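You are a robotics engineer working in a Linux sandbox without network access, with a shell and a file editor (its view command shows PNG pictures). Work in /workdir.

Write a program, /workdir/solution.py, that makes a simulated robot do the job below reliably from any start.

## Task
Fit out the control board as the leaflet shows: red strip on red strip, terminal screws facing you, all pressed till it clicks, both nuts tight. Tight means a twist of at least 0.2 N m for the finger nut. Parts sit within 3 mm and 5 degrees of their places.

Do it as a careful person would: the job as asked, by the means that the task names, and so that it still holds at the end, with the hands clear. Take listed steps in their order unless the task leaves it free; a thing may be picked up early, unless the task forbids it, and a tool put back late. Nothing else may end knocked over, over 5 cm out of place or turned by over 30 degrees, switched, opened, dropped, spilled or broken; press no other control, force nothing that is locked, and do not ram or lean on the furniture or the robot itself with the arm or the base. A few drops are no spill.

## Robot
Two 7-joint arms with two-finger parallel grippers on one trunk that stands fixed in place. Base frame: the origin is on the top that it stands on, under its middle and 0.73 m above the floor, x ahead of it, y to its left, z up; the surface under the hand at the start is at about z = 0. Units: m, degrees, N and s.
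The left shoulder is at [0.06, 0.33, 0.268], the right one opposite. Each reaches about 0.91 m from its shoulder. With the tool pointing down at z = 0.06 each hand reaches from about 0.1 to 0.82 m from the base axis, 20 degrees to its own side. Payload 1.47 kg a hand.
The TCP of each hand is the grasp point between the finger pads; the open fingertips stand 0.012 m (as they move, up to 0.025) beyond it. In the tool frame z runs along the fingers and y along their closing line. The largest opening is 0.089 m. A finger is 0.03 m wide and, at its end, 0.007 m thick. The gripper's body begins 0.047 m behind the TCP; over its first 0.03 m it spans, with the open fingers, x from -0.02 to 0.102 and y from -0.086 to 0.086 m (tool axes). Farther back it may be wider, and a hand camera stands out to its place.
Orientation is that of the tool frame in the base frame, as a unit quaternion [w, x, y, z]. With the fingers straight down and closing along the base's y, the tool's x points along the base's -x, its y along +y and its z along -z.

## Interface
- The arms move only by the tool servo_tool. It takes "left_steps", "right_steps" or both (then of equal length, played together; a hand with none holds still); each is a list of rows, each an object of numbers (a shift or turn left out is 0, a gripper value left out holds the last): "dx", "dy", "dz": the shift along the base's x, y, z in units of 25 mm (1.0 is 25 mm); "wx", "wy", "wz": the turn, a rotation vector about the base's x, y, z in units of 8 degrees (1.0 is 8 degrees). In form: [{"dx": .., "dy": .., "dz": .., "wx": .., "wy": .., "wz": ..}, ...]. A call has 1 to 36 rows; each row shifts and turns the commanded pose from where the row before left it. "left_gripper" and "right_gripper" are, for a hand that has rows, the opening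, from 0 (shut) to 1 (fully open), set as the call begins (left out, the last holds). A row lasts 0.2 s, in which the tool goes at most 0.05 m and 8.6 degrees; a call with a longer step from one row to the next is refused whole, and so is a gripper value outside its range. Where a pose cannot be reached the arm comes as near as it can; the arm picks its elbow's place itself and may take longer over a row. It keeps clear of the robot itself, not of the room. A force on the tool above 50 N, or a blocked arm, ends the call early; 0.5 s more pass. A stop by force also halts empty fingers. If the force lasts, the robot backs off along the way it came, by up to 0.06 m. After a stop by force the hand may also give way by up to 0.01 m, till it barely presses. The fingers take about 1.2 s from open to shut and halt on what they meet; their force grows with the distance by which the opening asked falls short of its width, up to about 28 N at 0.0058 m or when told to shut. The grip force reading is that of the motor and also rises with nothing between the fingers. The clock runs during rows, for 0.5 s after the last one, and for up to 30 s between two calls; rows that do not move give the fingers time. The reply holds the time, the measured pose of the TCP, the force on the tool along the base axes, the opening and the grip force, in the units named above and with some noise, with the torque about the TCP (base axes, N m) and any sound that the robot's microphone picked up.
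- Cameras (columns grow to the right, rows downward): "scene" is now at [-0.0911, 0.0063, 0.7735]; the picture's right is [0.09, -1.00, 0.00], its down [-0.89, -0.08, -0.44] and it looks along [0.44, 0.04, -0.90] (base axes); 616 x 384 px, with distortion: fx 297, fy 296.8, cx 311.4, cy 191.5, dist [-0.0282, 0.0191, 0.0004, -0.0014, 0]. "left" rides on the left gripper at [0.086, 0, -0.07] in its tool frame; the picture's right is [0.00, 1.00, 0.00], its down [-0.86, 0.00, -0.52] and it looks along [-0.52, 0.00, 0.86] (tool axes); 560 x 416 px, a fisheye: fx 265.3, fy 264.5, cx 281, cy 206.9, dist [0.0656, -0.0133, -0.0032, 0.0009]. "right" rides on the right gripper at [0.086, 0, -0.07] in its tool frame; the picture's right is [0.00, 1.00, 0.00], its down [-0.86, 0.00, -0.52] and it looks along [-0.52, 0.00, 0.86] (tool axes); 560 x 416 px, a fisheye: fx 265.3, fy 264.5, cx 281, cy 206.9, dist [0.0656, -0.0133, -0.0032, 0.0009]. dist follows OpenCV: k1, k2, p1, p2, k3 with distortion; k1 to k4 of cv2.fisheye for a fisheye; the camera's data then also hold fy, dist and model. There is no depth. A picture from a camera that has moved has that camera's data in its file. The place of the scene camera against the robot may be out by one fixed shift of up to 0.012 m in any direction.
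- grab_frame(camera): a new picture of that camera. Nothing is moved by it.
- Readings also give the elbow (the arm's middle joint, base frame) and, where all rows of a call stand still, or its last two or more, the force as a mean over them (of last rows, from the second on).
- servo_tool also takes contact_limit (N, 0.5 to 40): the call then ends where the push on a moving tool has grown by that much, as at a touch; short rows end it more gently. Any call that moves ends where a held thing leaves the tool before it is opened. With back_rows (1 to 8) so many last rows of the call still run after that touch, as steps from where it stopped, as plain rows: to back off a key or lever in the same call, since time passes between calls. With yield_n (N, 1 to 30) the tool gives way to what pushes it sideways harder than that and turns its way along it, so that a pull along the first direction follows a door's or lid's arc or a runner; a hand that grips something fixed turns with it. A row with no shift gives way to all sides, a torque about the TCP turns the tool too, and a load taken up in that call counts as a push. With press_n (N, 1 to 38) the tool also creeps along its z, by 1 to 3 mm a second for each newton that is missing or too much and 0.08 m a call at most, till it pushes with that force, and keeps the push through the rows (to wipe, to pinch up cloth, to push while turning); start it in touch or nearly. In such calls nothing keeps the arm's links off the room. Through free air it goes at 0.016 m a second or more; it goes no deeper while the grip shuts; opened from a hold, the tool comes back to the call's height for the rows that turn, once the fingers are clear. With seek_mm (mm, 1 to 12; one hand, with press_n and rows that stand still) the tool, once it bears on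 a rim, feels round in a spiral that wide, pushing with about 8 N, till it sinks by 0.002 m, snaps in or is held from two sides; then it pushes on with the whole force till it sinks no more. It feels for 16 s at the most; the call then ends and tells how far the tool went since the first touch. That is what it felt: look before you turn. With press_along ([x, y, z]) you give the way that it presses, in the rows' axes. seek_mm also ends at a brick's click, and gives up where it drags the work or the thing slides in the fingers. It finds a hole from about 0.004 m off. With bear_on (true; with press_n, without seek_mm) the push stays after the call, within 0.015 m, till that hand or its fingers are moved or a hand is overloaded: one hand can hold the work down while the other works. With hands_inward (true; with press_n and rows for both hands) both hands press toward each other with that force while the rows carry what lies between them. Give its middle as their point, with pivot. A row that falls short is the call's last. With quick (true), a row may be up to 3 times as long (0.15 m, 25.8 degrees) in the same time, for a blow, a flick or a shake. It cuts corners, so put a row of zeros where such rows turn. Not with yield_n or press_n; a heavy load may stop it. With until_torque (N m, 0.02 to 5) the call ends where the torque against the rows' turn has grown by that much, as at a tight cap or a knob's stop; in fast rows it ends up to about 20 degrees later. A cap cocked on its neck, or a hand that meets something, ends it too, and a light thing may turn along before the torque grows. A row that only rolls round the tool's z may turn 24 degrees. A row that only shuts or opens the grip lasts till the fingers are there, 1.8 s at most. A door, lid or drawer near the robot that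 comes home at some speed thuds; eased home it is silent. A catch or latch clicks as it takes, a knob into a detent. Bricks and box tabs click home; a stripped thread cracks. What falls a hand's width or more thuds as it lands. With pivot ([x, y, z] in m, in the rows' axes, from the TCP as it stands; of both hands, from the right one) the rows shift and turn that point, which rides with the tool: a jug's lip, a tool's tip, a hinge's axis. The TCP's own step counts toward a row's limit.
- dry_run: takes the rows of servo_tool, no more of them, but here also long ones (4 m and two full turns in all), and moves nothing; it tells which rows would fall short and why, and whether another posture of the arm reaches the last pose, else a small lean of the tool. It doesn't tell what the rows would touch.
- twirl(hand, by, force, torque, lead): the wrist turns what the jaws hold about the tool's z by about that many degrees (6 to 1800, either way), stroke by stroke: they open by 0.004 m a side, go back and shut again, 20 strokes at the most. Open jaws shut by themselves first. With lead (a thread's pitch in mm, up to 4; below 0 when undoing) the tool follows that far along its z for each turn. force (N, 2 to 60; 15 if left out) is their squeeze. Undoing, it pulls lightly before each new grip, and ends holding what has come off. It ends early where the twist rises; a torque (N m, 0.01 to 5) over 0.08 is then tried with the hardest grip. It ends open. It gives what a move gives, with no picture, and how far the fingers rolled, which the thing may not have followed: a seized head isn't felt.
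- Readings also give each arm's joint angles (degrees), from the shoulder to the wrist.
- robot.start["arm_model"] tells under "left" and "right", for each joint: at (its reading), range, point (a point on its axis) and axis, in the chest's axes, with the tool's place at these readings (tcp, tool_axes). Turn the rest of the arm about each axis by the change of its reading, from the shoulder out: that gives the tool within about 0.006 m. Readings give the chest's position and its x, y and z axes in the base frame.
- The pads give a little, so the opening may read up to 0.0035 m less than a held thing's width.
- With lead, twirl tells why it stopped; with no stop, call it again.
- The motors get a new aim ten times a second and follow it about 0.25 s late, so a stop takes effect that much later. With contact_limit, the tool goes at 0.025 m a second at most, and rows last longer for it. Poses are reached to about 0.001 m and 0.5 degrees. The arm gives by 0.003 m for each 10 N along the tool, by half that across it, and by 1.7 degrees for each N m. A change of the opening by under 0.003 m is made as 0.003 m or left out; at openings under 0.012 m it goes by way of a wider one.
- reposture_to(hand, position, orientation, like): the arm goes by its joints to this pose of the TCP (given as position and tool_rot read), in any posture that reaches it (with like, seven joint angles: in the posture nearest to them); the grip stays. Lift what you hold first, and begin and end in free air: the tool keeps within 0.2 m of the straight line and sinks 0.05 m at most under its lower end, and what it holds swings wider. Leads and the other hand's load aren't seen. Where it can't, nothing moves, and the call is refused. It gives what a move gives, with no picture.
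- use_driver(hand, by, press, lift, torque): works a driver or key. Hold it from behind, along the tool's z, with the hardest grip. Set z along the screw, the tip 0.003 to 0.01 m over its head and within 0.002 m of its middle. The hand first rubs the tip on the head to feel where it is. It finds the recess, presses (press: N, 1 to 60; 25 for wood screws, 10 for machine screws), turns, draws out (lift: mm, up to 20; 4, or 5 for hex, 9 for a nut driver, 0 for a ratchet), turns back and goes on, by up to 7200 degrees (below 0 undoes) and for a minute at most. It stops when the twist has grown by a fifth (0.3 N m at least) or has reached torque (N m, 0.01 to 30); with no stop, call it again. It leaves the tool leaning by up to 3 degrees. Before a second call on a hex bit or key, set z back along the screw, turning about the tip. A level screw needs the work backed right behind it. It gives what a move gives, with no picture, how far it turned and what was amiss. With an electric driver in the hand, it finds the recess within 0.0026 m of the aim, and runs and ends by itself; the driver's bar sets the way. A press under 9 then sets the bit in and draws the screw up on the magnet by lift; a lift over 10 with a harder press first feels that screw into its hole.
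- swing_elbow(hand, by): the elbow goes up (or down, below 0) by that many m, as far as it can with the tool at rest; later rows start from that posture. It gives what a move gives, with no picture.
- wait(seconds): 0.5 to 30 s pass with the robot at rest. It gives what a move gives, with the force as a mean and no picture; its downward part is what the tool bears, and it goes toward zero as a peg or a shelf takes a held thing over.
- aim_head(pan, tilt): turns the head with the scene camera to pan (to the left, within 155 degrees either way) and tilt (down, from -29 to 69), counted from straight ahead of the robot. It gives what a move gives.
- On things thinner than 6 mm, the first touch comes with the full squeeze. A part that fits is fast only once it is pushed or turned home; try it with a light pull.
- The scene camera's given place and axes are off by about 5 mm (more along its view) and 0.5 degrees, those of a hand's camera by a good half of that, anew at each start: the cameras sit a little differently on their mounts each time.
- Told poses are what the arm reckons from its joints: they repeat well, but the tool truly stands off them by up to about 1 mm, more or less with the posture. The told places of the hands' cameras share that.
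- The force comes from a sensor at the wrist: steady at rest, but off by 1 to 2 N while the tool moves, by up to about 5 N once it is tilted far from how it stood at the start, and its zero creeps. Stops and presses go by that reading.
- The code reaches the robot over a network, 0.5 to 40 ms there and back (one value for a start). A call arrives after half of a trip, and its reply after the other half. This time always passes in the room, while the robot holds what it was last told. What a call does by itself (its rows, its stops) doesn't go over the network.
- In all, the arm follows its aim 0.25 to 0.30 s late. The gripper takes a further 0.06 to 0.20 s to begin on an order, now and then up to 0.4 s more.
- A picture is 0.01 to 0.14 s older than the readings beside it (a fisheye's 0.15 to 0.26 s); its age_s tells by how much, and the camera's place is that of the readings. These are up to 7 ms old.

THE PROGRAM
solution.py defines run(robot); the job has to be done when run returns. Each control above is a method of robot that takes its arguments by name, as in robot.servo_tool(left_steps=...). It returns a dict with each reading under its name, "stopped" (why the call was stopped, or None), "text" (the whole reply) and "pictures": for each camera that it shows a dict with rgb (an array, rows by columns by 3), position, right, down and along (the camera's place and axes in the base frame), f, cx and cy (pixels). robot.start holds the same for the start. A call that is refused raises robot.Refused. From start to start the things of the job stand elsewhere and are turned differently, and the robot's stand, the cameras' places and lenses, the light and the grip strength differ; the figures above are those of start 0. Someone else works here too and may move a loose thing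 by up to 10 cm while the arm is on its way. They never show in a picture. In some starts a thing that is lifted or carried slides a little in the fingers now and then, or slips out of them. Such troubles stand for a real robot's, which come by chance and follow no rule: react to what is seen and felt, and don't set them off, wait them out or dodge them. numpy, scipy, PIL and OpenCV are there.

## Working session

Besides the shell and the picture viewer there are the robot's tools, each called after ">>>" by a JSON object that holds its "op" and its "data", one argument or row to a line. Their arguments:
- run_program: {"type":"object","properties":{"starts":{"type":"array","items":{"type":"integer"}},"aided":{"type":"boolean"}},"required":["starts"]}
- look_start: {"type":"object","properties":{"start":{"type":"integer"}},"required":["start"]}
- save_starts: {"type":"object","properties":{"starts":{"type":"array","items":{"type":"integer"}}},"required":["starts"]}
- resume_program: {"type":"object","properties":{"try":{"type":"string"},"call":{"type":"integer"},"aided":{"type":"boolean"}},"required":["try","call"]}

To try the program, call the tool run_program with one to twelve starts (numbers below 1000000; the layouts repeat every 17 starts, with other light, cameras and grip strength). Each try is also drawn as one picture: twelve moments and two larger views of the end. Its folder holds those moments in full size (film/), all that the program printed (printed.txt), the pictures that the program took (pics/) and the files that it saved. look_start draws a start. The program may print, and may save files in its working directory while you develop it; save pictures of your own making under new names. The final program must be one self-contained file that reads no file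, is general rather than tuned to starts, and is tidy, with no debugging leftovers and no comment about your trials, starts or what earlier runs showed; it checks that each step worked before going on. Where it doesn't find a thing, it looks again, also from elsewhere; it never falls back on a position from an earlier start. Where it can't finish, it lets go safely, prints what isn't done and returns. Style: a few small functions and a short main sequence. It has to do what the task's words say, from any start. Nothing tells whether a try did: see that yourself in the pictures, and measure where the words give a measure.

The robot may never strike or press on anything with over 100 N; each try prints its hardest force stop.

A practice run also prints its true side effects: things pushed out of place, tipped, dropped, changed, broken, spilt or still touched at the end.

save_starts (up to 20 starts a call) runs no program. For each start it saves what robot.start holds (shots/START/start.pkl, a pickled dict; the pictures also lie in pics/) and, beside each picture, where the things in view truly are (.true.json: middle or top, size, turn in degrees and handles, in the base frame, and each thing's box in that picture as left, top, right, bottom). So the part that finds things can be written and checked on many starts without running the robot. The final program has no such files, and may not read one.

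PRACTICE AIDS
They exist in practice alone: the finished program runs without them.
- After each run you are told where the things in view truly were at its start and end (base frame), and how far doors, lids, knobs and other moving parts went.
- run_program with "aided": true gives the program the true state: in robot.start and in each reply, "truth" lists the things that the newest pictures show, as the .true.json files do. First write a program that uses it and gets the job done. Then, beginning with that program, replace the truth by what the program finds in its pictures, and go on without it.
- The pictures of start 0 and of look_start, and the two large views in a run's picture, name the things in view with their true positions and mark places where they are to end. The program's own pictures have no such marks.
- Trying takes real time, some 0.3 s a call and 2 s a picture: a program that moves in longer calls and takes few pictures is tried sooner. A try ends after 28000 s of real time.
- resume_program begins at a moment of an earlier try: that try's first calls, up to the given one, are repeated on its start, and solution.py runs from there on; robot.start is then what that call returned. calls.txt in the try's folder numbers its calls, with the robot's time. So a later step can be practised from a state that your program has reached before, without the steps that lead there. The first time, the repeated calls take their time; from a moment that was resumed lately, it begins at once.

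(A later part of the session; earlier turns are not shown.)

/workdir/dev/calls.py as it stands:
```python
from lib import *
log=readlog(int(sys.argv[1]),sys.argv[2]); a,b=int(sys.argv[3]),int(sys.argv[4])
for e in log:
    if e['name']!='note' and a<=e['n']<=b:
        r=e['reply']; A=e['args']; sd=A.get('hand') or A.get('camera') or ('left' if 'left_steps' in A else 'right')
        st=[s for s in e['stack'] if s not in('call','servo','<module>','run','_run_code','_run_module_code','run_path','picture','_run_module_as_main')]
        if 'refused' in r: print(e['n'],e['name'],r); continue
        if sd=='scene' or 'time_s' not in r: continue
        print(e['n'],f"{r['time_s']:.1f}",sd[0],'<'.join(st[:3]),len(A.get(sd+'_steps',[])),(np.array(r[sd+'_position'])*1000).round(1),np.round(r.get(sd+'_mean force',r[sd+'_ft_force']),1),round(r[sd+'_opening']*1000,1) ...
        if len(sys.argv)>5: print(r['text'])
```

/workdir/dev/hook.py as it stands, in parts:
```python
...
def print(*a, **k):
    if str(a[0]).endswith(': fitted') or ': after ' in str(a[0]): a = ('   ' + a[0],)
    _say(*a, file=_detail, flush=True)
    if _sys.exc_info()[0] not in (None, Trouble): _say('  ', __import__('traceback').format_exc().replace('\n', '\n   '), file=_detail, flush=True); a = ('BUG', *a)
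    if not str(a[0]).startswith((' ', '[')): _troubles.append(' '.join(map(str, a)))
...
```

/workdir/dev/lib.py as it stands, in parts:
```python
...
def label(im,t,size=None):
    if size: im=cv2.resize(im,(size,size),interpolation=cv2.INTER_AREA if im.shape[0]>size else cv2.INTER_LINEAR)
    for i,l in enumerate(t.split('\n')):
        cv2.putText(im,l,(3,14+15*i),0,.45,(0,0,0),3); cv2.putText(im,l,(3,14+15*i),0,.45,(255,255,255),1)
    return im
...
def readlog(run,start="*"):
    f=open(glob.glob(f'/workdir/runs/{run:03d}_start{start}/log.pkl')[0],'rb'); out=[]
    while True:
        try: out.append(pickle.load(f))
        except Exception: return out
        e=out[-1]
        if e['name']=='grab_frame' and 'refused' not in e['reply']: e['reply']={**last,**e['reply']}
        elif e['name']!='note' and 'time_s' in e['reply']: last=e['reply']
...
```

```bash
cd /workdir/dev; export OMP_NUM_THREADS=1 OPENBLAS_NUM_THREADS=1; python calls.py 028 112 132 290 | grep -v survey | cut -c1-200
```

```text
132 225.7 l move<glide<let_go 4 [322.8 -73.8  96.7] [-0.1 -0.1 -0.4] 20.1  
133 233.1 l move<glide<travel 4 [321.6 -71.8 216.3] [-0.6  0.2 -0.6] 20.1  
134 233.8 l move<glide<travel 1 [323.4 -75.  216.4] [-0.3 -0.1 -0.1] 20.1  
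135 236.4 l swing_to<swing_to<travel 0 [468.8 305.1 284.9] [ 0.  -0.6 -0.3] 20.1  
136 238.9 l swing_to<swing_to<travel 0 [270.2 579.8 329.5] [ 0.2 -0.6 -0.1] 20.1  
137 241.7 r swing_to<swing_to<travel 0 [ 441.8 -193.8  265.9] [0.  0.1 0.4] 88.8  
138 243.5 r swing_to<swing_to<travel 0 [191.2 127.6 203.5] [-0.1  0.1  0.5] 88.8  
139 244.8 r move<glide<travel 4 [191.9 128.1  83.1] [ 0.1 -0.3  0.2] 88.8  
140 246.7 r move<glide<close_view 3 [192.  128.6  83.4] [ 0.1 -0.   0.2] 88.8  
141 246.7 r look<close_view<study 0 [192.  128.6  83.4] [ 0.1 -0.   0.2] 88.8  
142 251.4 r set_opening<spread<aim 1 [192.  128.6  83.3] [0.  0.  0.3] 0.0  
143 252.6 r swing_to<travel<aim 0 [103.7 183.8  82.7] [-0.2  0.2  0.6] 0.0  
144 253.7 r move<glide<travel 3 [103.6 183.6  82.8] [0.1 0.1 0.1] 0.0  
145 254.5 r set_opening<drag<drag 1 [103.6 183.7  82.8] [0.1 0.  0.2] 0.0  
146 257.4 r move<feel_to<drag 12 [104.  184.2  42.4] [0.1 0.3 0.8] 0.0 stopped in row 12 (right hand): the forc 
147 260.4 r drag<drag<fetch 12 [115.7 141.4  42.2] [-0.2  1.4  3.9] 0.0  
148 261.7 r move<glide<drag 4 [115.8 140.1  85.1] [0.3 0.2 0. ] 0.0  
149 262.4 r move<glide<drag 1 [115.8 141.4  87.7] [0.  0.  0.1] 0.0  
150 263.6 r swing_to<travel<close_view 0 [201.7 106.6  84. ] [ 0.4 -0.1  0.4] 0.0  
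151 266.0 r move<glide<close_view 3 [201.  106.6  84. ] [0.1 0.2 0.2] 88.8  
152 266.0 r look<close_view<study 0 [201.  106.6  84. ] [0.1 0.2 0.2] 88.8  
153 268.9 r set_opening<spread<aim 1 [201.1 106.6  84. ] [0.1 0.1 0.2] 74.9  
154 273.6 r swing_to<travel<aim 0 [ 330.  -330.5  328.4] [0.1 0.4 0.1] 74.9  
155 276.0 r swing_to<travel<aim 0 [110.8 141.2  69.9] [0.1 0.2 0.4] 74.9  
156 277.2 r move<glide<travel 3 [111.2 141.1  70.2] [0.  0.2 0.3] 74.9  
157 277.2 r look<aim<fetch 0 [111.2 141.1  70.2] [0.  0.2 0.3] 74.9  
158 280.0 r empty_hands<persist<g 0 [111.2 141.1  70.1] [0.  0.2 0.3] 74.9  
159 289.7 r swing_to<travel<park 0 [ 329.5 -330.3  328.2] [-0.2  0.5  0.4] 74.9  
160 292.2 r swing_to<travel<park 0 [ 269.7 -579.1  329.4] [0.1 0.1 0.3] 74.9  
161 295.0 l swing_to<travel<close_view 0 [106.6 177.5 139.4] [-0.2 -0.7 -0.4] 20.1  
162 297.2 l move<glide<close_view 3 [106.9 177.4 139.5] [-0.2 -0.3 -0.1] 88.8  
163 297.2 l look<close_view<study 0 [106.9 177.4 139.5] [-0.2 -0.3 -0.1] 88.8  
164 301.6 l set_opening<spread<aim 1 [106.9 177.4 139.5] [-0.2 -0.4 -0.2] 34.7  
165 304.4 l swing_to<travel<aim 0 [ 90.9 190.3  77.2] [-0.2 -0.7 -0.3] 34.7  
166 305.5 l move<glide<travel 3 [ 91.1 190.2  77.4] [-0.3 -0.6 -0.5] 34.7  
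167 306.9 l set_opening<drag<drag 1 [ 91.2 190.2  77.3] [-0.4 -0.6 -0.5] 0.0  
168 310.1 l move<feel_to<drag 13 [ 91.3 190.1  35.5] [-0.3 -0.5  0.9] 0.0 stopped in row 13 (left hand): the force 
169 313.0 l drag<drag<fetch 12 [114.  152.3  35.6] [-1.6  0.4  4.2] 0.0  
170 314.3 l move<glide<drag 4 [113.7 152.4  80.1] [-0.4 -0.7 -0.3] 0.0  
171 317.5 l swing_to<travel<park 0 [270.2 580.2 330.1] [-0.4 -0.3  0.1] 0.0  
172 320.3 r swing_to<swing_to<travel 0 [ 437.1 -195.   263.8] [-0.2  0.2  0.2] 74.9  
173 322.9 r swing_to<swing_to<travel 0 [188.1 121.  203.5] [ 0.  -0.1  0.2] 74.9  
174 324.2 r move<glide<travel 4 [188.9 121.   83.7] [0.4 0.2 0.5] 74.9  
175 325.7 r move<glide<close_view 3 [188.6 120.6  83.5] [0.1 0.2 0.2] 88.8  
176 325.7 r look<close_view<study 0 [188.6 120.6  83.5] [0.1 0.2 0.2] 88.8  
177 329.0 r set_opening<spread<aim 1 [188.6 120.5  83.4] [0.  0.2 0.2] 52.1  
178 reposture_to {'refused': 'it found no way there; nothing moved', 'pictures': {}}
179 330.0 r move<swing_to<travel 2 [173.9 118.9  75.4] [ 0.1 -0.1  0.3] 52.1  
180 330.9 r move<swing_to<travel 2 [162.5 118.3  68.7] [0.1 0.2 0.7] 52.1  
181 331.8 r move<swing_to<travel 2 [152.5 121.5  65. ] [0.2 0.1 0.4] 52.1  
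182 332.8 r move<swing_to<travel 2 [142.9 126.6  63.9] [0.2 0.1 0.3] 52.1  
183 333.7 r move<swing_to<travel 2 [131.5 134.5  63.9] [0.  0.1 0.4] 52.1  
184 334.8 r move<swing_to<travel 2 [118.9 144.7  65.7] [-0.1  0.1  0.4] 52.1  
185 335.7 r move<swing_to<travel 2 [109.1 153.5  68.9] [-0.1  0.1  0.4] 52.1  
186 339.4 r move<feel_to<break_free 16 [137.4 103.5 109.3] [-0.1  0.2  0.2] 52.1  
187 340.9 r empty_hands<persist<g 0 [137.3 103.7 109.3] [-0.   0.3  0.3] 52.1  
188 349.8 r swing_to<travel<close_view 0 [192.4 128.2  82.9] [-0.1  0.3  0.2] 52.1  
189 351.6 r move<glide<close_view 3 [192.4 128.2  83. ] [-0.   0.2  0.2] 88.8  
190 351.6 r look<close_view<study 0 [192.4 128.2  83. ] [-0.   0.2  0.2] 88.8  
191 354.8 r set_opening<spread<aim 1 [192.4 128.1  82.9] [-0.   0.2  0.2] 52.1  
192 359.2 r swing_to<travel<aim 0 [ 329.7 -330.7  327.9] [-0.1  0.2  0.2] 52.1  
193 reposture_to {'refused': 'it found no way there; nothing moved', 'pictures': {}}
194 360.1 r move<swing_to<travel 2 [ 355.1 -290.   315.2] [-0.1  0.3  0.2] 52.1  
195 361.1 r move<swing_to<travel 2 [ 371.8 -244.   300.6] [0.1 0.2 0.1] 52.1  
196 362.0 r move<swing_to<travel 2 [ 381.2 -193.   283.4] [0.2 0.  0.2] 52.1  
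197 362.9 r move<swing_to<travel 2 [ 380.5 -139.2  263.1] [0.  0.2 0.1] 52.1  
198 364.0 r move<swing_to<travel 3 [369.7 -84.2 240.3] [0.2 0.2 0.2] 52.1  
199 365.1 r move<swing_to<travel 3 [348.1 -30.2 216.5] [0. 0. 0.] 52.1  
200 366.3 r move<swing_to<travel 3 [316.5  20.9 190.8] [-0.1  0.2  0.3] 52.1  
201 367.4 r move<swing_to<travel 3 [274.5  67.5 162.7] [-0.3  0.2 -0.1] 52.1  
202 368.5 r move<swing_to<travel 3 [225.3 106.7 133.1] [0.1 0.7 0.2] 52.1  
203 369.7 r move<swing_to<travel 3 [168.2 136.9 101.5] [0.1 0.4 0.3] 52.1  
204 370.8 r move<swing_to<travel 3 [115.1 153.3  75.5] [-0.1  0.1  0.4] 52.1  
205 374.5 r move<feel_to<break_free 16 [145.2 104.1 115.3] [0.1 0.2 0.1] 52.1  
206 376.0 r empty_hands<persist<g 0 [145.1 104.2 115.2] [-0.   0.2  0.2] 52.1  
207 377.2 r move<glide<travel 3 [144.9 103.5 196. ] [0.  0.1 0. ] 52.1  
208 379.5 r swing_to<swing_to<travel 0 [ 442.  -271.9  271.8] [-0.1  0.2  0.3] 52.1  
209 381.1 r swing_to<swing_to<travel 0 [ 269.3 -578.9  329.5] [0.  0.2 0.2] 52.1  
211 385.0 l move<glide<travel 3 [300.7  99.8 250. ] [ 0.3 -0.   0.6] 0.0  
214 388.4 l move<glide<travel 3 [330.4 399.9 249.9] [ 0.1 -0.2  0.5] 0.0  
217 391.6 l move<glide<travel 3 [220.2  89.8 250.2] [ 0.4 -0.6  0.4] 0.0  
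220 396.6 l move<glide<travel 3 [240.4 520.1 249.9] [-0.1 -0.4  0.2] 0.0  
223 399.9 l move<glide<travel 3 [330.4 220.1 249.7] [-0.  -0.3  0.5] 0.0  
225 402.8 l swing_to<travel<park 0 [270.  579.8 330.2] [ 0.1 -0.7  0.5] 0.0  
227 407.5 r move<glide<travel 3 [300.1 -99.9 249.8] [-0.1  0.2  0.5] 52.1  
230 410.9 r move<glide<travel 3 [ 330.4 -399.7  250.2] [0.  0.3 0.4] 52.1  
233 414.1 r move<glide<travel 3 [219.7 -89.8 249.8] [0.2 0.2 0.4] 52.1  
236 419.0 r move<glide<travel 3 [ 240.1 -519.9  249.7] [0.2 0.2 0.3] 52.1  
239 422.4 r move<glide<travel 3 [ 329.8 -220.2  250.2] [0.1 0.1 0.4] 52.1  
241 436.6 r swing_to<travel<close_view 0 [202.6 105.6  83.4] [0.1 0.  0.3] 52.1  
242 438.4 r move<glide<close_view 3 [202.6 105.6  83.4] [0.1 0.1 0.4] 88.8  
243 438.4 r look<close_view<study 0 [202.6 105.6  83.4] [0.1 0.1 0.4] 88.8  
244 442.0 r set_opening<spread<aim 1 [202.6 105.6  83.5] [0.1 0.1 0.4] 52.1  
245 reposture_to {'refused': 'it found no way there; nothing moved', 'pictures': {}}
246 443.0 r move<swing_to<travel 2 [186.5 106.4  74.9] [-0.2 -0.1  0.6] 52.1  
247 443.9 r move<swing_to<travel 2 [174.1 108.2  69.2] [-0.1  0.   0.3] 52.1  
248 444.9 r move<swing_to<travel 2 [162.9 113.3  64.6] [0.  0.2 0.3] 52.1  
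249 445.8 r move<swing_to<travel 2 [150.6 120.3  63.4] [0.1 0.1 0.7] 52.1  
250 446.9 r move<swing_to<travel 2 [137.4 130.7  63.5] [-0.1  0.   0.4] 52.1  
251 447.8 r move<swing_to<travel 2 [123.4 142.8  65.6] [-0.1  0.2  0.1] 52.1  
252 448.7 r move<swing_to<travel 2 [109.8 153.2  68.3] [0.  0.1 0.4] 52.1  
253 452.4 r move<feel_to<break_free 16 [138.3 103.7 108.8] [-0.2  0.2  0.5] 52.1  
254 453.9 r empty_hands<persist<g 0 [138.3 103.6 108.8] [-0.1  0.3  0.4] 52.1  
255 463.5 r swing_to<travel<close_view 0 [174.7 120.9 116.1] [0.4 0.  0.1] 52.1  
256 465.3 r move<glide<close_view 3 [173.7 121.3 116.2] [0.  0.2 0.4] 88.8  
257 465.3 r look<close_view<study 0 [173.7 121.3 116.2] [0.  0.2 0.4] 88.8  
258 468.4 r set_opening<spread<aim 1 [173.8 121.2 116.2] [0.  0.2 0.3] 52.1  
259 472.0 r swing_to<travel<aim 0 [ 329.4 -330.4  328.4] [-0.5  0.3  0.6] 52.1  
260 reposture_to {'refused': 'it found no way there; nothing moved', 'pictures': {}}
261 472.9 r move<swing_to<travel 2 [ 353.5 -289.9  315.4] [0.  0.1 0.6] 52.1  
262 473.9 r move<swing_to<travel 2 [ 371.  -243.5  301.1] [-0.5  0.2  0.4] 52.1  
263 474.8 r move<swing_to<travel 2 [ 380.  -192.9  283.7] [-0.3  0.2  0.7] 52.1  
264 475.7 r move<swing_to<travel 2 [ 379.8 -138.7  262.8] [-0.4  0.4 -0.1] 52.1  
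265 476.8 r move<swing_to<travel 3 [368.5 -83.2 241.2] [0.  0.2 0.2] 52.1  
266 477.9 r move<swing_to<travel 3 [347.3 -28.6 217.4] [-0.2  0.   0.3] 52.1  
267 479.2 r move<swing_to<travel 3 [315.1  23.  191.7] [-0.1  0.1  0.3] 52.1  
268 480.5 r move<swing_to<travel 3 [273.6  68.8 163.4] [0. 0. 0.] 52.1  
269 481.7 r move<swing_to<travel 3 [223.9 108.3 133.8] [0.6 0.  0.2] 52.1  
270 482.8 r move<swing_to<travel 3 [167.  138.5 102.8] [0.1 0.4 0.9] 52.1  
271 484.0 r move<swing_to<travel 3 [117.2 154.4  77. ] [0.1 0.4 0.2] 52.1  
272 487.5 r move<feel_to<break_free 15 [146.3 105.1 117.9] [0.1 0.1 0.3] 52.1  
273 489.0 r empty_hands<persist<g 0 [146.2 105.2 117.8] [0.1 0.2 0.3] 52.1  
274 503.2 r swing_to<travel<close_view 0 [202.4 104.9  83.6] [ 0.3 -0.1  0.1] 52.1  
275 504.9 r move<glide<close_view 3 [202.4 104.9  83.5] [0.2 0.  0.2] 88.8  
276 504.9 r look<close_view<study 0 [202.4 104.9  83.5] [0.2 0.  0.2] 88.8  
277 509.0 l set_opening<spread<aim 1 [270.4 580.4 330.3] [ 0.2 -0.8  0.5] 34.7  
278 510.8 r move<glide<travel 5 [202.1 104.9 202.9] [ 0.   0.1 -0.1] 88.8  
279 513.5 r swing_to<swing_to<travel 0 [ 439.9 -259.9  270.1] [-0.1  0.   0.2] 88.8  
280 515.3 r swing_to<swing_to<travel 0 [ 269.4 -579.3  329.9] [0.2 0.2 0.7] 88.8  
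281 518.5 l swing_to<travel<aim 0 [101.8 161.3  81.9] [ 0.  -0.6  0.6] 34.7  
282 519.6 l move<glide<travel 3 [102.9 161.4  81.9] [-0.2 -0.6  0.2] 34.7  
283 521.0 l set_opening<drag<drag 1 [102.8 161.4  81.9] [-0.2 -0.6  0.2] 0.0  
284 523.9 l move<feel_to<drag 12 [102.5 161.5  42. ] [-0.3 -0.4  1.2] 0.0 stopped in row 12 (left hand): the force 
285 526.8 l drag<drag<fetch 12 [141.4 138.8  41.9] [-2.   0.1  4.1] 0.0  
286 528.1 l move<glide<drag 4 [141.2 138.6  85.6] [-0.4 -0.4  0.1] 0.0  
287 537.8 l swing_to<travel<close_view 0 [117.4 154.6 139.8] [-0.1 -0.6  0.6] 0.0  
288 540.1 l move<glide<close_view 3 [117.4 154.3 139.9] [-0.1 -0.8  0.4] 88.8  
289 540.1 l look<close_view<study 0 [117.4 154.3 139.9] [-0.1 -0.8  0.4] 88.8  
290 544.3 r set_opening<spread<aim 1 [ 270.2 -580.2  329.5] [0.1 0.1 0.4] 74.9  
```

```bash
cd /workdir/dev; export OMP_NUM_THREADS=1 OPENBLAS_NUM_THREADS=1; cat > t_b112.py <<'E'
from lib import *
log=readlog(28,112)
ims=[]
last=None
for e in log:
    if e['name']=='grab_frame':
        T=[(t['centre'],t['yaw']) for t in e['reply'].get('truth') or [] if 'fan' in t['name']]
        if T and T!=last: print(e['n'],T); last=T
    if e['name']=='note' and e['n']>130 and e['n']<300: print('   ',e['n'],e['what'],{k:(v if not isinstance(v,np.ndarray) else v[:3,3]*1000 if v.shape==(4,4) else v) for k,v in e['data'].items()} if isinstance(e['data'],dict) else '')
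for n in (152,157,163,176,190,243):
    e=[x for x in log if x['name']=='grab_frame' and x['n']==n]
    if e:
        e=e[0]; cam=e['args']['camera']; im=cv2.imdecode(e['reply']['pictures'][cam]['rgb'],1)[:,:,::-1]
        ims.append(label(im.copy(),f'{n} {cam}'))
while len(ims)%3: ims.append(ims[0]*0)
cv2.imwrite('/workdir/v/b112.png',np.vstack([np.hstack(ims[i:i+3]) for i in range(0,len(ims),3)]))
E
python t_b112.py | cut -c1-250; cat src/f_find.py
```

```text
6 [([0.099, 0.183, 0.007], 176.0)]
152 [([0.11, 0.141, 0.007], -176.0)]
157 [([0.081, 0.196, 0.007], -176.0)]
176 [([0.104, 0.158, 0.007], -173.0)]
289 [([0.142, 0.135, 0.007], -171.0)]
306 [([0.141, 0.134, 0.007], -170.0)]
323 [([0.141, 0.134, 0.007], -171.0)]
371 [([0.141, 0.124, 0.007], -163.0)]
436 [([0.141, 0.123, 0.007], -163.0)]
453 [([0.142, 0.117, 0.007], -159.0)]
502 [([0.145, 0.105, 0.007], -151.0)]
551 [([0.149, 0.095, 0.007], -143.0)]


# ---------------------------------------------------------------- finding the parts

DOUBT = 20                            # readings of a part whose scores differ by less are not told apart
LEAST_SCORE, LEAST_MATCH = 150, 0.52  # what a close picture of a real part gives
ATTITUDES = [turn(Y, tilt) @ turn(Z, spin) for tilt in np.arange(0, 181, 22.5)
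             for spin in np.linspace(0, 360, 1 + round(14.5 * math.sin(math.radians(tilt))), endpoint=False)]
SLOPES = [turn(X, along) @ turn(Y, across + flip)
          for along in (0, 9, 18) for across in (0, -25, 25, -50, 50) for flip in (0, 180)]


def poses_at(bench, kind, point, rests, step):
    """The ways in which a part may lie round a point."""
    ground = np.median(bench.terrain.ground[bench.terrain.cells(point + np.mgrid[-2:3, -2:3, :1].T * 0.005)])
    return [shift(*point[:2], ground) @ kind.resting(rest, yaw) for rest in rests
            for yaw in range(0, 360 // (len(kind.twins) if rest[2, 2] ** 2 > 0.99 else 1), step)]


def glimpses(bench, kind):
    """Points, not yet visited, at which the part's colour stands out, the plainest first."""
    found = []
    for patch in map(overview, bench.views):
        merit = np.maximum(patch.unexplained(bench.fixed) - patch.unlike(kind.colour), 0) * patch.usable
        merit = blur(merit, min(kind.shape.radius, 0.06) / 3.5 / patch.pitch)
        peaks = (merit == cv2.dilate(merit, np.ones((9, 9), np.uint8))) & (merit > 0.08)
        found += zip(merit[peaks], patch.points()[peaks])
    points = []
    for _, point in sorted(found, key=lambda entry: -entry[0]):
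        if ((np.abs(point - bench.board[:3, 3])[:2] < WORK_AREA).all() and bench.terrain.may_bear(point)
                and is_apart(point, points, kind.shape.radius * 0.9) and is_apart(point, bench.visited, 0.016)):
            points.append(point)
    return points


def leads(bench, kind, thorough):
    """Points at which the pictures of the table seem to show a part: those on the board, then the likeliest."""
    found, radius = [], kind.shape.radius
    for point in glimpses(bench, kind)[:25]:
        poses = poses_at(bench, kind, point, kind.rests[:None if thorough else 2], 10 if kind is BRIDGE else 30)
        results = [best(search(patch, kind.shape, poses, bench.fixed, radius * 0.7))
                   for patch in patches_at(bench.views, point, radius * 1.7 + 0.008, 2, Z, min(radius / 16, 2 * MM))]
        if results:
            score, match = np.mean([result[:2] for result in results], 0)
            if score > (10 if thorough else 25) and match > (0.25 if thorough else 0.45):
                middle = Part(kind, results[0].pose).middle
                found.append((match + bench.is_over_board(middle) - bench.setbacks(middle) / 2, middle))
    return [point for _, point in sorted(found, key=lambda entry: -entry[0])]


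def close_view(bench, point, radius, along=0 * X):
    """A picture of what lies at a point, from as near as a hand can easily get, and along some line if it can."""
    options = []
    for arm, distance, side, pitch in itertools.product(bench.arms, (0.06, 0.09, 0.13, 0.2), range(0, 360, 30),
                                                        (0, 20, -20, 40)):
        tool = pointing_down(point, side, pitch) @ shift(-0.035, 0, -max(distance, radius * 1.2))
        joints = arm.posture(tool)
        if joints is not None:
            cost = 30 * distance + abs(pitch) / 40 - 12 * abs(unit((tool @ arm.eye)[:3, 3] - point) @ along)
            options.append((cost + arm.effort(joints) + bench.misgivings(tool) + bench.chance.random() / 2,
                            arm, tool, joints))
    for _, arm, tool, joints in sorted(options, key=lambda option: option[0]):
        sight = np.linspace(point + 0.012 * Z, (tool @ arm.eye)[:3, 3], 30)[3:]
        if arm.can_pass(joints) and arm.room(joints, FULL_OPENING) > 0.005 and bench.terrain.clearance(sight, 2) > 0:
            with contextlib.suppress(Trouble), bench.attempting(tool):
                arm.travel(tool, settle=0)
                arm.glide(tool, opening=FULL_OPENING)
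                return arm.look()
    raise Trouble('no hand gets near enough to look')


def guesses_at(bench, view, point, wanted):
    """The likeliest readings of what lies at a point, each either way round, among the parts whose colour shows."""
    radius, found = max(wanted.shape.radius, 0.018), []
    patch, core = (Patch(view, point, size, Z, min(radius / 22, 2 * MM)) for size in (radius * 1.8, radius * 0.9))
    for kind in KINDS:
        if kind is wanted or BRIDGE not in (kind, wanted) and np.mean(core.unlike(kind.colour) < 0.3) > 0.02:
            for rest in kind.rests:
                poses = poses_at(bench, kind, point, [rest], 5 if kind is BRIDGE else 20)
                sightings = list(search(patch, kind.shape, poses, bench.fixed, radius * 0.55))
                first = best(sightings)
                turned = best(other for other in sightings if norm(offset(first.pose, other.pose)[3:]) > 130)
                found += [Part(kind, placed, score) for score, _, placed in (first, turned) if score]
    return sorted(found, key=lambda part: -part.score)[:8]


def leaning_guesses(bench, views, point, kind):
    """The likeliest readings of a part that may lean on something; two pictures give its attitude and its height."""
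    radius, guesses = kind.shape.radius, []
    poses = poses_at(bench, kind, point, *((SLOPES, 8) if kind is BRIDGE else (ATTITUDES, 20)))
    patches = [Patch(view, point, radius * 1.9, Z, min(radius / 20, 2.5 * MM)) for view in views]
    searches = [search(patch, kind.shape, poses, bench.fixed, radius * 0.9) for patch in patches]
    for sightings in sorted(zip(*searches), key=lambda sightings: -sum(sighting.score for sighting in sightings))[:8]:
        middles = [Part(kind, sighting.pose).middle for sighting in sightings]
        middle = crossing([view.camera[:3, 3] for view in views], middles)
        guesses.append(Part(kind, shift(*middle - middles[0]) @ sightings[0].pose))
    return guesses


def evidence(patch, shape, placed, background):
    """The score, by colours and by edges, and the match that a patch gives a shape at a pose."""
    score, match, _ = best(search(patch, shape, [placed], background))
    with_it, without = (compare(patch, [scene], 0.7)[2] for scene in ([(shape, placed), *background], background))
    return score + 0.5 * (with_it - without) * (patch.pitch / MM) ** 2, match


def grounded(part):
    """The part, brought onto the table's top if it is just over it, and with a lower score if it was under it."""
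    gap = carry(part.pose, part.kind.shape.corners)[:, 2].min() / MM
    if gap < 3:
        part.pose = shift(z=(np.clip(gap, -0.7, 0.7) - gap) * MM) @ part.pose
        part.score += 15 * min(gap + 1.2, 0)
    return part


def identify(bench, views, guesses):
    """Fits each guess to the pictures. Gives the different ones that the latest picture shows, the best first."""
    if not guesses:
        return []
    point, radius = guesses[0].middle, max(guesses[0].kind.shape.radius * 1.1, 0.024)
    patches = [Patch(view, point, radius, pitch=radius / 90) for view in views]
    leeway = (3, 3, 0.5, 2, 2, 10) if len(views) == 1 else (3, 3, 1.5, 5, 5, 10)
    found = []
    for guess in guesses:
        placed = refine(patches, [guess.item], shift(*guess.middle), leeway, fixed=bench.fixed) @ guess.pose
        scores, matches = zip(*(evidence(patch, guess.kind.shape, placed, bench.fixed) for patch in patches))
        if max(matches) > 0.35 and scores[-1] > 30:
            found.append(grounded(Part(guess.kind, placed, sum(scores), max(matches))))
    found.sort(key=lambda part: -part.score)
    return [part for rank, part in enumerate(found) if not any(map(part.lies_like, found[:rank]))]


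def study(bench, point, kind, rigour):
    """Looks closely at what lies at a point; from aside too if it may lean, or while two readings of it fit alike."""
    def convincing(guesses):
        least = LEAST_SCORE * len(views) * (6 if kind is BRIDGE else 1)
        shares = [min(guess.score / least, guess.match / LEAST_MATCH) for guess in guesses]
        return guesses if shares and shares[0] > rigour else []

    views = [close_view(bench, point, kind.shape.radius)]
    lying = identify(bench, views, guesses_at(bench, views[0], point, kind))
    guesses = convincing(lying)
    if bench.is_over_board(point, kind.shape.radius / 2) or not guesses and rigour < 1:
        aside = unit(np.cross(views[0].camera[:3, 3] - point, Z))
        views.append(close_view(bench, point, kind.shape.radius, aside))
        guesses = convincing(identify(bench, views, leaning_guesses(bench, views, point, kind) + lying[:3]))
    for axis in range(3):
        rivals = [guess for guess in guesses if guess.score > guesses[0].score - DOUBT]
        if len(rivals) > 1 and any(rival.kind is kind for rival in rivals) and abs(rivals[0].pose[2, axis]) < 0.7:
            views.append(close_view(bench, rivals[0].middle, kind.shape.radius, rivals[0].pose[:3, axis]))
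            guesses = identify(bench, views, guesses[:4])
    note_part(bench, point, guesses[:1])
    return views, guesses


def find(bench, kind, seat):
    """Looks for a loose part: on its seat if something has gone wrong there, and over the whole table again if need
    be. Gives close pictures and their readings."""
    left_behind = [Part(kind, seat).middle] if bench.setbacks(seat[:3, 3]) else []
    for sweep, rigour in enumerate((1, 0.95, 0.85, 0.6)):
        if sweep or not bench.views:
            survey(bench, stray=min(sweep / 2, 1))
            map_loose(bench, bench.views)
        known = [part.middle for part in bench.parts if part.kind is kind and bench.setbacks(part.middle) < 3]
        tried = []
        seen = (point for thorough in (False, True)[:1 + (sweep > 0)] for point in leads(bench, kind, thorough)[:4])
        for point in itertools.chain(left_behind, known, seen):
            if is_apart(point, tried, 0.012):
                tried.append(point)
                with contextlib.suppress(Trouble):
                    views, guesses = study(bench, point, kind, rigour)
                    if guesses and guesses[0].kind is kind:
                        return views, guesses
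    raise Trouble(f'no loose {kind.name} is to be found')


def note_part(bench, point, parts):
    """Replaces what was known of a point by the parts that lie there now."""
    points = [point, *(part.middle for part in parts)]
    bench.visited += points
    bench.parts = [*parts, *(part for part in bench.parts if is_apart(part.middle, points, 0.012))]
```

View /workdir/v/b112.png

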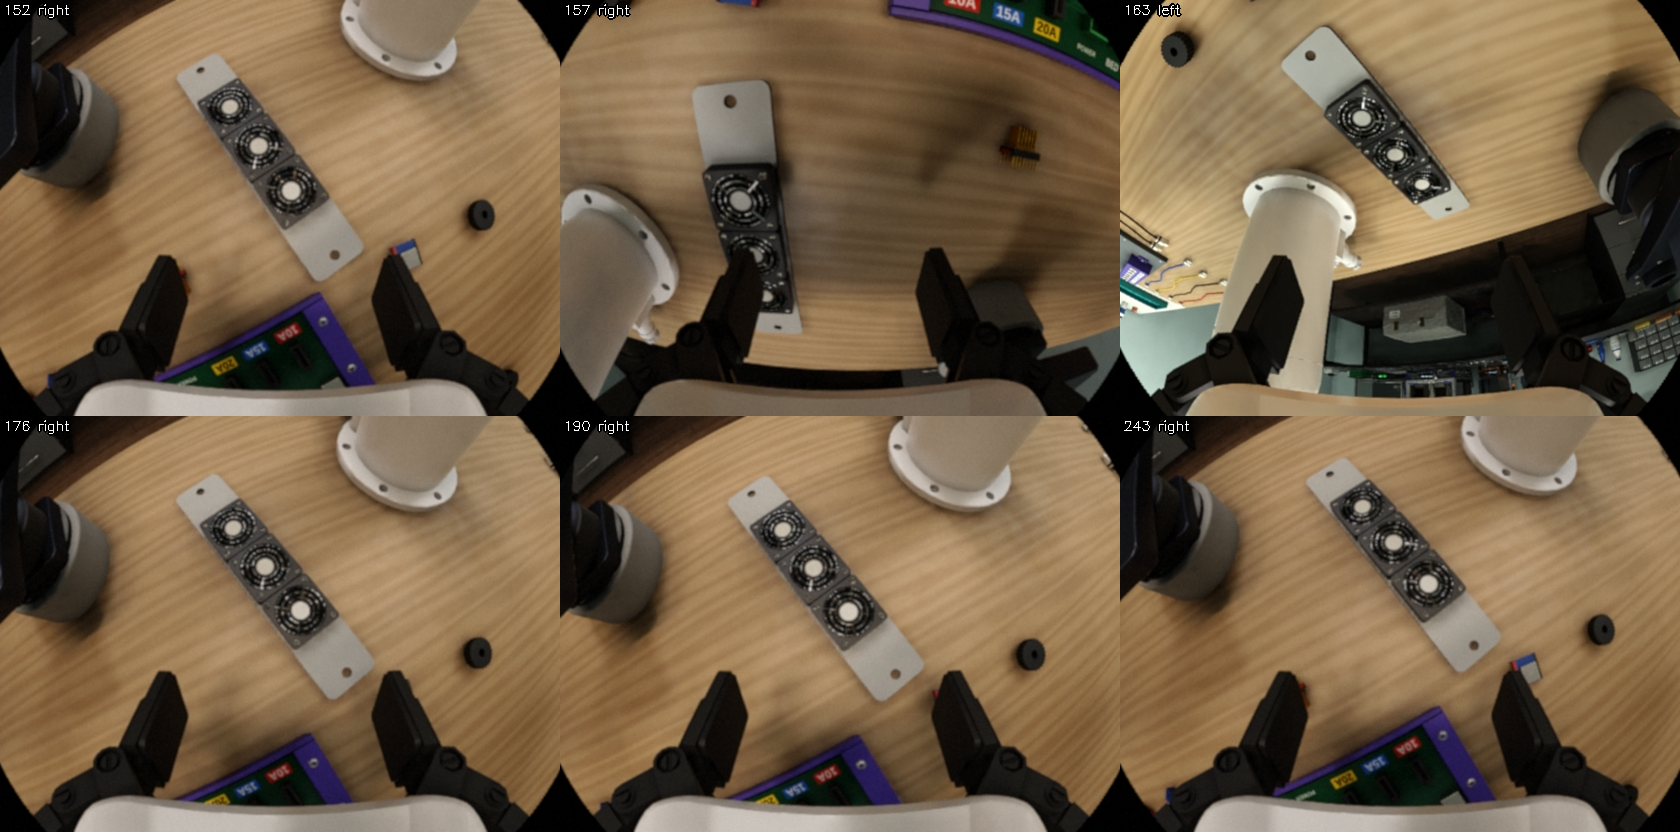

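```bash
cd /workdir/dev; export OMP_NUM_THREADS=1 OPENBLAS_NUM_THREADS=1; cat hook.py; cat x11.py; cat mk.sh; cat src/e_bench.py
```

```text
# ======== development hook (not part of the final program)
import pickle as _pk, time as _tm, sys as _sys, io as _io, zlib as _zl
np.set_printoptions(precision=3, suppress=True, linewidth=200)
cv2.setNumThreads(1)
_say, _detail, _troubles = print, open('detail.txt', 'w'), []
def print(*a, **k):
    if str(a[0]).endswith(': fitted') or ': after ' in str(a[0]): a = ('   ' + a[0],)
    _say(*a, file=_detail, flush=True)
    if _sys.exc_info()[0] not in (None, Trouble): _say('  ', __import__('traceback').format_exc().replace('\n', '\n   '), file=_detail, flush=True); a = ('BUG', *a)
    if not str(a[0]).startswith((' ', '[')): _troubles.append(' '.join(map(str, a)))
class Recorder:
    def __init__(self, robot):
        self.r, self.Refused, self.start = robot, robot.Refused, robot.start
        self.f = open('log.pkl', 'wb'); self.t0 = _tm.time(); self.truth = robot.start.get('truth'); self.tag = ''; self.things = {}; self.n = 0
        self.put('start', {}, robot.start)
    def put(self, name, args, reply):
        fr = _sys._getframe(2); stack = []
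        while fr and len(stack) < 12:
            stack.append(fr.f_code.co_name); fr = fr.f_back
        reply = dict(reply)
        reply['pictures'] = {k: {**p, 'rgb': cv2.imencode('.png', np.asarray(p['rgb']))[1]} for k, p in (reply.get('pictures') or {}).items()}
        _pk.dump(dict(name=name, args=args, reply=reply, real=_tm.time() - self.t0, cpu=_tm.process_time(), stack=stack, tag=self.tag, n=self.n), self.f); self.f.flush()
    def note(self, what, **data):
        _pk.dump(dict(name='note', what=what, data=data, tag=self.tag, n=self.n), self.f); self.f.flush()
    def __getattr__(self, name):
        def call(**args):
            self.n += 1
            try: reply = getattr(self.r, name)(**args)
            except self.Refused as e:
                self.put(name, args, dict(refused=str(e))); raise
            if reply.get('truth') is not None: self.truth = reply['truth']
            self.put(name, args, reply); return reply
        return call
_NAMED = {**{k.name: k for k in KINDS}, **{k.name + '.s': k.shape for k in KINDS}, 'BOARD': BOARD, 'TRAY': TRAY}
def _name(o): return next(k for k, v in _NAMED.items() if v is o)
def checkpoint(bench, label):
    t = bench.terrain; rec = bench.link.robot
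    d = dict(board=bench.board, fitted=[(_name(s), p) for s, p in bench.fitted], scenery=[(_name(s), p) for s, p in bench.scenery], visited=bench.visited,
             parts=[(p.kind.name, p.pose) for p in bench.parts], misses=bench.misses, strange=t.strange > 0, loose=t.loose, n=rec.n,
             rng=bench.chance.bit_generator.state, aims=[a.aim for a in bench.arms], lying=[a.lying for a in bench.arms], arms=[(a.eye, a.load and (a.load[0].name, a.load[1])) for a in bench.arms], readings={k: v for k, v in bench.link.readings.items() if k not in ('pictures',)})
    if getattr(bench, '_saved', None) is not bench.views:
        bench._saved, bench._vf = bench.views, f'views_{rec.n}.pkl'
        open(bench._vf, 'wb').write(_zl.compress(_pk.dumps([{**v.__dict__, 'rgb': v.rgb.astype(np.float16)} for v in bench.views]), 1))
    d['views'] = bench._vf
    open(f'cp_{label}.pkl', 'wb').write(_zl.compress(_pk.dumps(d), 1))
    print(f'[{label}] call {rec.n} t={bench.link.readings["time_s"]:.0f} real={_tm.time() - rec.t0:.0f} cpu={_tm.process_time():.0f}', flush=True)
def restore(bench, folder, label, readings=False):
    d = _pk.loads(_zl.decompress(open(f'{folder}/cp_{label}.pkl', 'rb').read()))
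    bench.board, bench.visited, bench.misses = d['board'], d['visited'], d['misses']
    bench.fitted, bench.scenery = ([(_NAMED[s], p) for s, p in d[k]] for k in ('fitted', 'scenery'))
    bench.parts = [Part(_NAMED[k], p) for k, p in d['parts']]
    bench.redraw(); bench.terrain.set_strange(d['strange']); bench.terrain.loose = d['loose']
    for a, (eye, load) in zip(bench.arms, d['arms']): a.eye, a.load = eye, load and (_NAMED[load[0]], load[1])
    bench.views = []
    for v in _pk.loads(_zl.decompress(open(f'{folder}/{d["views"]}', 'rb').read())):
        w = View.__new__(View); w.__dict__.update(v); w.rgb = w.rgb.astype(np.float32); bench.views.append(w)
    if readings: bench.link.readings = d['readings']
    return d
def _sheet(name, patches, *scenes):
    rows = []
    for scene in ((), *scenes):
        row = []
        for P in patches:
            k = max(1, 300 // P.size); im = np.clip(cv2.resize(P.rgb * (.5 + .5 * P.usable[..., None]).astype(np.float32), None, fx=k, fy=k, interpolation=cv2.INTER_CUBIC), 0, 255)
            im = (255 * (im / 255) ** .7).astype(np.uint8)[:, :, ::-1].copy()
            if scene:
                t = P.render(scene, k)[0]; e = (t != np.roll(t, 1, 0)) | (t != np.roll(t, 1, 1)); im[e] = im[e] * .4 + np.array([255, 255, 0]) * .6
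            row.append(cv2.resize(im, (300, 300), interpolation=cv2.INTER_AREA))
        rows.append(np.hstack(row))
    cv2.imwrite(name, np.hstack(rows), [cv2.IMWRITE_JPEG_QUALITY, 90])
_gauge = gauge
def gauge(holder, views, *a, **k):
    before = holder.load[1]; rec = holder.link.robot
    rec.note('gauge', side=holder.side, kind=holder.load[0].name, grip=before, hands=[(x.tool, x.opening) for x in (holder, holder.other)], eyes={x.side: x.eye for x in (holder, holder.other)})
    try: return _gauge(holder, views, *a, **k)
    finally:
        if holder.load:
            kind, grip = holder.load; c = pose(place=carry(before, kind.shape.middle))
            print('   gauge', rec.n, holder.side, offset(c, grip @ inv(before) @ c).round(1))
            _sheet(f'g_{rec.n:04d}.jpg', [Patch(v, holder.held.middle, kind.shape.radius * 1.8, past_fingers=False) for v in views], [holder.held.item, holder.fingers, holder.other.fingers])
_take = take
def take(bench, arm, hold, part):
    print('   take', bench.link.robot.n, part.kind.name, (part.middle / MM).round(), arm.side, hold.purpose, 'pitch', round(math.degrees(math.asin(hold.tool[2, 0]))), flush=True)
    return _take(bench, arm, hold, part)
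_study = study
def study(bench, point, kind, rigour):
    views, g = _study(bench, point, kind, rigour)
    print('   study', bench.link.robot.n, kind.name, (point / MM).round(), 'views', len(views), [(p.kind.name[:6], round(p.score), round(float(p.match), 2)) for p in g[:3]])
    return views, g
_drag = drag
def drag(bench, arm, hold, part):
    print('   drag', bench.link.robot.n, part.kind.name, (part.middle / MM).round(), arm.side)
    return _drag(bench, arm, hold, part)
def _wrap(name, before=None, after=None):
    f = globals()[name]
    def g(*a, **k):
        ctx = before(*a, **k) if before else None; out = ok = None
        try: out = f(*a, **k); ok = True; return out
        finally:
            if after: after(ctx, ok, out, *a, **k)
    globals()[name] = g
def _st(arm, seat):
    d = (arm.held.pose - seat)[:3, 3] / MM
    return f'{d.round(1)} tool{(arm.tool[:3, :2].T @ d).round(1)} F{arm.reading("ft_force").round(0)} o{arm.opening / MM:.1f}'
_wrap('enter', lambda arm, *a: arm.link.robot.n, lambda n, ok, out, arm, seat, *a: print('   enter', n, arm.side, 'ok' if ok else 'FAIL', 'pecks', (arm.link.robot.n - n + 1) // 3, _st(arm, seat), flush=True))
def _fin(n, ok, out, arm, seat): print('   finish', n, 'ok' if ok else 'FAIL', 'calls', arm.link.robot.n - n, arm.load and _st(arm, seat), flush=True)
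for _n in ('press_home', 'slide_home', 'screw_home'):
    _old = globals()[_n]; _wrap(_n, lambda arm, *a: arm.link.robot.n, _fin)
    for _s in LEAFLET:
        if _s.finish is _old: _s.finish = globals()[_n]
_last = {}
def _keep(ctx, ok, out, *a, **k): _last['search'] = out and out[:2]
_wrap('best', None, _keep)
def _tb(b, ok, out, bench, arm, point):
    rec = bench.link.robot; rec.note('board', pose=bench.board, side=arm.side, load=arm.load and (arm.load[0].name, arm.load[1]), eye=arm.eye)
    at = pose(b[:3, :3], point); print('   track', rec.n, offset(at, bench.board @ inv(b) @ at)[[0, 1, 5]].round(1), 'match', round(_last['search'][1], 2), flush=True)
_wrap('track_board', lambda bench, *a: bench.board, _tb)
def _cp(bench, task, step=None): step and checkpoint(bench, f's{next(i for i, s in enumerate(LEAFLET) if s is step)}')
_wrap('persist', _cp)
def _prep(ctx, ok, out, bench): bench.link.robot.note('prepared', board=bench.board, eyes={a.side: a.eye for a in bench.arms})
_wrap('prepare', None, _prep)
_run = run
def run(robot):
    robot = Recorder(robot)
    try: _run(robot)
    finally:
        _say(len(_troubles), 'troubles;', _troubles and _troubles[-1][:150], 'calls', robot.n, 'real', round(_tm.time() - robot.t0), 'cpu', round(_tm.process_time()), 'MB', __import__('resource').getrusage(0).ru_maxrss // 1024)
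        print('[END] calls', robot.n, 'real', round(_tm.time() - robot.t0), 'cpu', round(_tm.process_time()))

# ---- experiment: measure the nut's twist directly
LEAFLET = LEAFLET[13:]
_tw = Arm.twirl
def _twirl(arm, **o):
    reply = _tw(arm, **o)
    if o['by'] > 0 and (reply['stopped'] or not _tw.__dict__.get('n')):
        _tw.n = 1
        for limit in (0.3, 0.3, 0.6) if reply['stopped'] else (0.3,):
            T = lambda: arm.reading('wrist_torque')[2]
            arm.link.call('wait', seconds=0.5); t0 = T(); arm.set_opening(0); t1 = T(); a0 = arm.tool; g = arm.reading('grip_force')
            r = arm.servo([{'wz': -0.3}] * 12 + [{}] * 2, until_torque=limit); t2 = T(); turned = offset(a0, arm.tool)[5]
            arm.link.call('wait', seconds=1); t3 = T(); arm.set_opening(0.034); t4 = T(); arm.aim = arm.tool
            print('   TWIST', limit, [t0, t1, t2, t3, t4], 'turned', round(turned, 1), 'grip', g, 'j7', arm.joints[6], r['stopped'], '| twirl:', reply['stopped'])
    return reply
Arm.twirl = _twirl
#!/bin/bash
# usage: mk.sh [extra dev files]
cd /workdir/dev; cat src/*.py "$@" > ../solution.py


# ---------------------------------------------------------------- getting to know the table

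WORK_AREA = (0.398, 0.52)  # how far from the board's middle the table and its free part reach
SURVEY = [(0.30, -0.10, 10, 28), (0.33, -0.40, 0, 18), (0.22, -0.09, 115, 15), (0.24, -0.52, -110, 15),
          (0.33, -0.22, -75, 10)]  # x, y, camera side and pitch of the right hand; the left one mirrors them


class Bench:
    """The two arms and what is known of the table."""

    def __init__(self, robot):
        self.link, self.terrain = Link(robot), Terrain()
        self.arms = left, right = [Arm(self.link, side, self.terrain) for side in ('left', 'right')]
        left.other, right.other = right, left
        self.board = None
        self.fitted = []   # (shape, pose in the board's frame) of the board and of what has been fitted
        self.scenery = []  # (shape, pose) of other things that are known
        self.views = []    # the latest pictures of the whole table
        self.visited = []  # points at which these pictures are out of date, or have been followed up
        self.parts = []    # loose parts that have been seen from close by
        self.misses = []   # tool poses at which something has gone wrong
        self.chance = np.random.default_rng(0)

    @property
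    def assembly(self):
        return [(shape, self.board @ placed) for shape, placed in self.fitted]

    @property
    def fixed(self):
        return self.assembly + self.scenery

    def redraw(self):
        self.terrain.set_known(self.fixed)

    def is_over_board(self, point, margin=0.0):
        return (np.abs(carry(inv(self.board), point)[:2]) < BOARD.corners.max(0)[:2] + margin).all()

    def scene_view(self):
        return View(*self.link.picture('scene'))

    def misgivings(self, tool):
        """A cost for tool poses near those at which something has gone wrong."""
        return sum(6 / (1 + (offset(tool, miss) ** 2).sum() / 200) for miss in self.misses)

    def setbacks(self, point):
        """How often something has gone wrong near a point."""
        return sum(not is_apart(point, [miss[:3, 3]], 0.03) for miss in self.misses)

    @contextlib.contextmanager
    def attempting(self, tool):
        """Remembers a tool pose at which something goes wrong, so that the next one chosen is a different one."""
        try:
            yield
        except Trouble:
            self.misses.append(tool)
            raise


def unfold(bench):
    """Lifts both hands over everything on the table and parks them at the sides."""
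    for arm in bench.arms:
        arm.glide(shift(z=max(0.34 - arm.tool[2, 3], 0)) @ arm.tool, settle=0)
    for arm in sorted(bench.arms, key=lambda arm: arm.sign * arm.tool[1, 3]):
        arm.travel(arm.home, settle=0)


def spot_board(bench):
    for pan, tilt in ((0, 60), (12, 50), (-12, 50)):
        bench.link.call('aim_head', pan=pan, tilt=tilt)
        view = bench.scene_view()
        middle = np.array([0.32, 0, 0.01])
        poses = [shift(*middle[:2]) @ turn(Z, yaw) for yaw in range(-32, 33, 8)]
        _, match, placed = best(search(Patch(view, middle, 0.36, Z, 0.003), BOARD, poses, slide=0.3))
        if match > 0.4:
            return refine([Patch(view, placed[:3, 3], 0.15)], [(BOARD, placed)], placed, (20, 20, 0, 0, 0, 10)) @ placed
    raise Trouble('the board is nowhere to be seen')


def survey(bench, stray=0.0):
    """Pictures of the whole table from above; the viewpoints stray from the usual ones by some share."""
    bench.views, bench.visited, bench.parts = [], [], []
    for arm in bench.arms:
        arm.other.park()
        for viewpoint in SURVEY:
            x, y, side, pitch = viewpoint + stray * bench.chance.uniform(-1, 1, 4) * (0.05, 0.06, 40, 12)
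            with contextlib.suppress(Trouble):
                arm.travel(pointing_down((x, y * arm.sign, 0.25 - 0.05 * stray), side * arm.sign, pitch))
                bench.views.append(arm.look())


def board_views(bench, arm):
    """Pictures of the board from all round."""
    arm.other.park()
    views = []
    for side in np.array([120, 60, 0, -60, -120]) * arm.sign + bearing(bench.board[:3, 3] - arm.shoulder):
        for height in (0.11, 0.15, 0.2):
            goal = pointing_down(bench.board[:3, 3] + height * Z, side) @ shift(-0.05)
            if arm.strain(goal) < 10:
                with contextlib.suppress(Trouble):
                    arm.travel(goal, settle=3)
                    views.append(arm.look())
                    break
    if len(views) < 2:
        raise Trouble(f'the {arm.side} hand cannot look at the board')
    return views


def calibrate(views, board):
    """The hand camera's true place on the tool, and the board's pose, from pictures of the board."""
    spotted = [best(search(Patch(view, board[:3, 3], 0.14, Z, 0.0015), BOARD, [board], slide=0.03)).pose
               for view in views]
    board = pose(board[:3, :3], np.median(spotted, 0)[:3, 3])

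    def placed(values):
        return board @ nudge([values[0], values[1], 0, 0, 0, values[2]])

    def scene(values, view):
        return [(BOARD, view.tool @ inv(nudge(values[3:])) @ inv(view.tool) @ placed(values))]

    patches = [Patch(view, carry(board, 0.015 * Z), 0.115, pitch=0.0009) for view in views]
    steps, leeway = np.array([(0.5, 0.5, 0.4, 0.5, 0.5, 0.8, 0.3, 0.3, 0.3), (10, 10, 5, 3, 3, 3, 1, 1, 1)])
    values = fit(patches, scene, steps, leeway, (2.1, 1.2, 0.7))
    return nudge(values[3:]) @ CAMERA_MOUNT, placed(values)


def overview(view):
    """The table as one picture shows it, seen from above, without what is only glimpsed at a low angle."""
    x, y, height = view.camera[:3, 3]
    patch = Patch(view, (x, y, 0.004), 1.5 * height, Z, max(height / 170, MM))
    patch.usable &= norm(patch.points()[..., :2] - (x, y), axis=-1) < 1.6 * height
    return patch


def least_over(terrain, patches, images):
    """For each cell of the terrain, the least value that any of the patches has there (2 where none sees it)."""
    least = np.full(terrain.CELLS, 2, np.float32)
    for patch, image in zip(patches, images):
        corners = (patch.points()[(0, 0, -1), (0, -1, 0), :2] - terrain.CORNER)[:, ::-1] / MM
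        warp = cv2.getAffineTransform(np.float32([(0, 0), (1, 0), (0, 1)]) * (patch.size - 1), np.float32(corners))
        least = np.minimum(least, cv2.warpAffine(np.where(patch.usable, image, np.float32(2)), warp,
                                                 terrain.CELLS[::-1], flags=cv2.INTER_NEAREST, borderValue=2))
    return least


def map_strange(bench):
    """Enters whatever is large and not wood, such as the leaflets, in the terrain."""
    terrain, patches = bench.terrain, [overview(view) for view in bench.views]
    oddness = [blur(patch.unlike('wood') - np.minimum(patch.unlike('metal'), patch.unlike('black')).clip(max=0.5), 2)
               for patch in patches]
    covered = (least_over(terrain, patches, oddness) > 0) & ~grow(terrain.known > 0, 6)
    covered[:terrain.cells(0.2 * X)[0]] = False
    covered = ~grow(~grow(covered, 2), 2)
    large = np.uint8(covered & grow(~grow(~covered, 30), 38))
    terrain.set_strange(cv2.morphologyEx(large, cv2.MORPH_CLOSE, np.ones((81, 1), np.uint8)) > 0,
                        bench.board[0, 3] + WORK_AREA[0])


def map_loose(bench, views, besides=()):
    """Notes where the pictures show loose things, other than the given (shape, pose) pairs."""
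    patches = [overview(view) for view in views]
    oddness = [blur(patch.unexplained([*bench.fixed, *besides]), 1) for patch in patches]
    least = least_over(bench.terrain, patches, oddness)
    bench.terrain.loose = np.where(least < 2, grow((least > 0.4) & (least < 2), 1), bench.terrain.loose)


def patches_at(views, point, radius, count, axis=None, pitch=0.0):
    """Patches round a point from the nearest few of the views that show it whole."""
    views = sorted(views, key=lambda view: norm((view.camera[:3, 3] - point) * (1.6, 1.6, 1)))
    shown = (view for view in views if view.sample(point + np.mgrid[-1:2, -1:2, :1].T[0] * radius / 3)[1].all())
    return [Patch(view, point, radius, axis, pitch) for view in itertools.islice(shown, count)]


def find_tray(bench):
    near = carry(bench.board, (0, -0.2, 0))
    patches = patches_at(bench.views, near, 0.2, 3, Z, 0.002)
    poses = [pose(bench.board[:3, :3], near) @ turn(Z, yaw) for yaw in range(-30, 31, 6)]
    _, match, placed = best(best(search(patch, TRAY, poses, bench.fixed, 0.12)) for patch in patches)
    if match > 0.5:
        patches = patches_at(bench.views, placed[:3, 3], 0.09, 3)
        bench.scenery = [(TRAY, refine(patches, [(TRAY, placed)], placed, (10, 10, 0, 0, 0, 10)) @ placed)]
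        bench.redraw()


def prepare(bench):
    """Finds the board, calibrates both hand cameras on it and maps the table."""
    terrain = bench.terrain
    terrain.set_strange(terrain.beyond(0.39))
    unfold(bench)
    bench.board, bench.fitted = spot_board(bench), [(BOARD, pose())]
    terrain.set_strange(terrain.beyond(bench.board[0, 3] + 0.14), bench.board[0, 3] + WORK_AREA[0])
    bench.redraw()
    for arm in bench.arms:
        arm.eye, bench.board = calibrate(board_views(bench, arm), bench.board)
    bench.redraw()
    survey(bench)
    find_tray(bench)
    map_strange(bench)
    map_loose(bench, bench.views)
```

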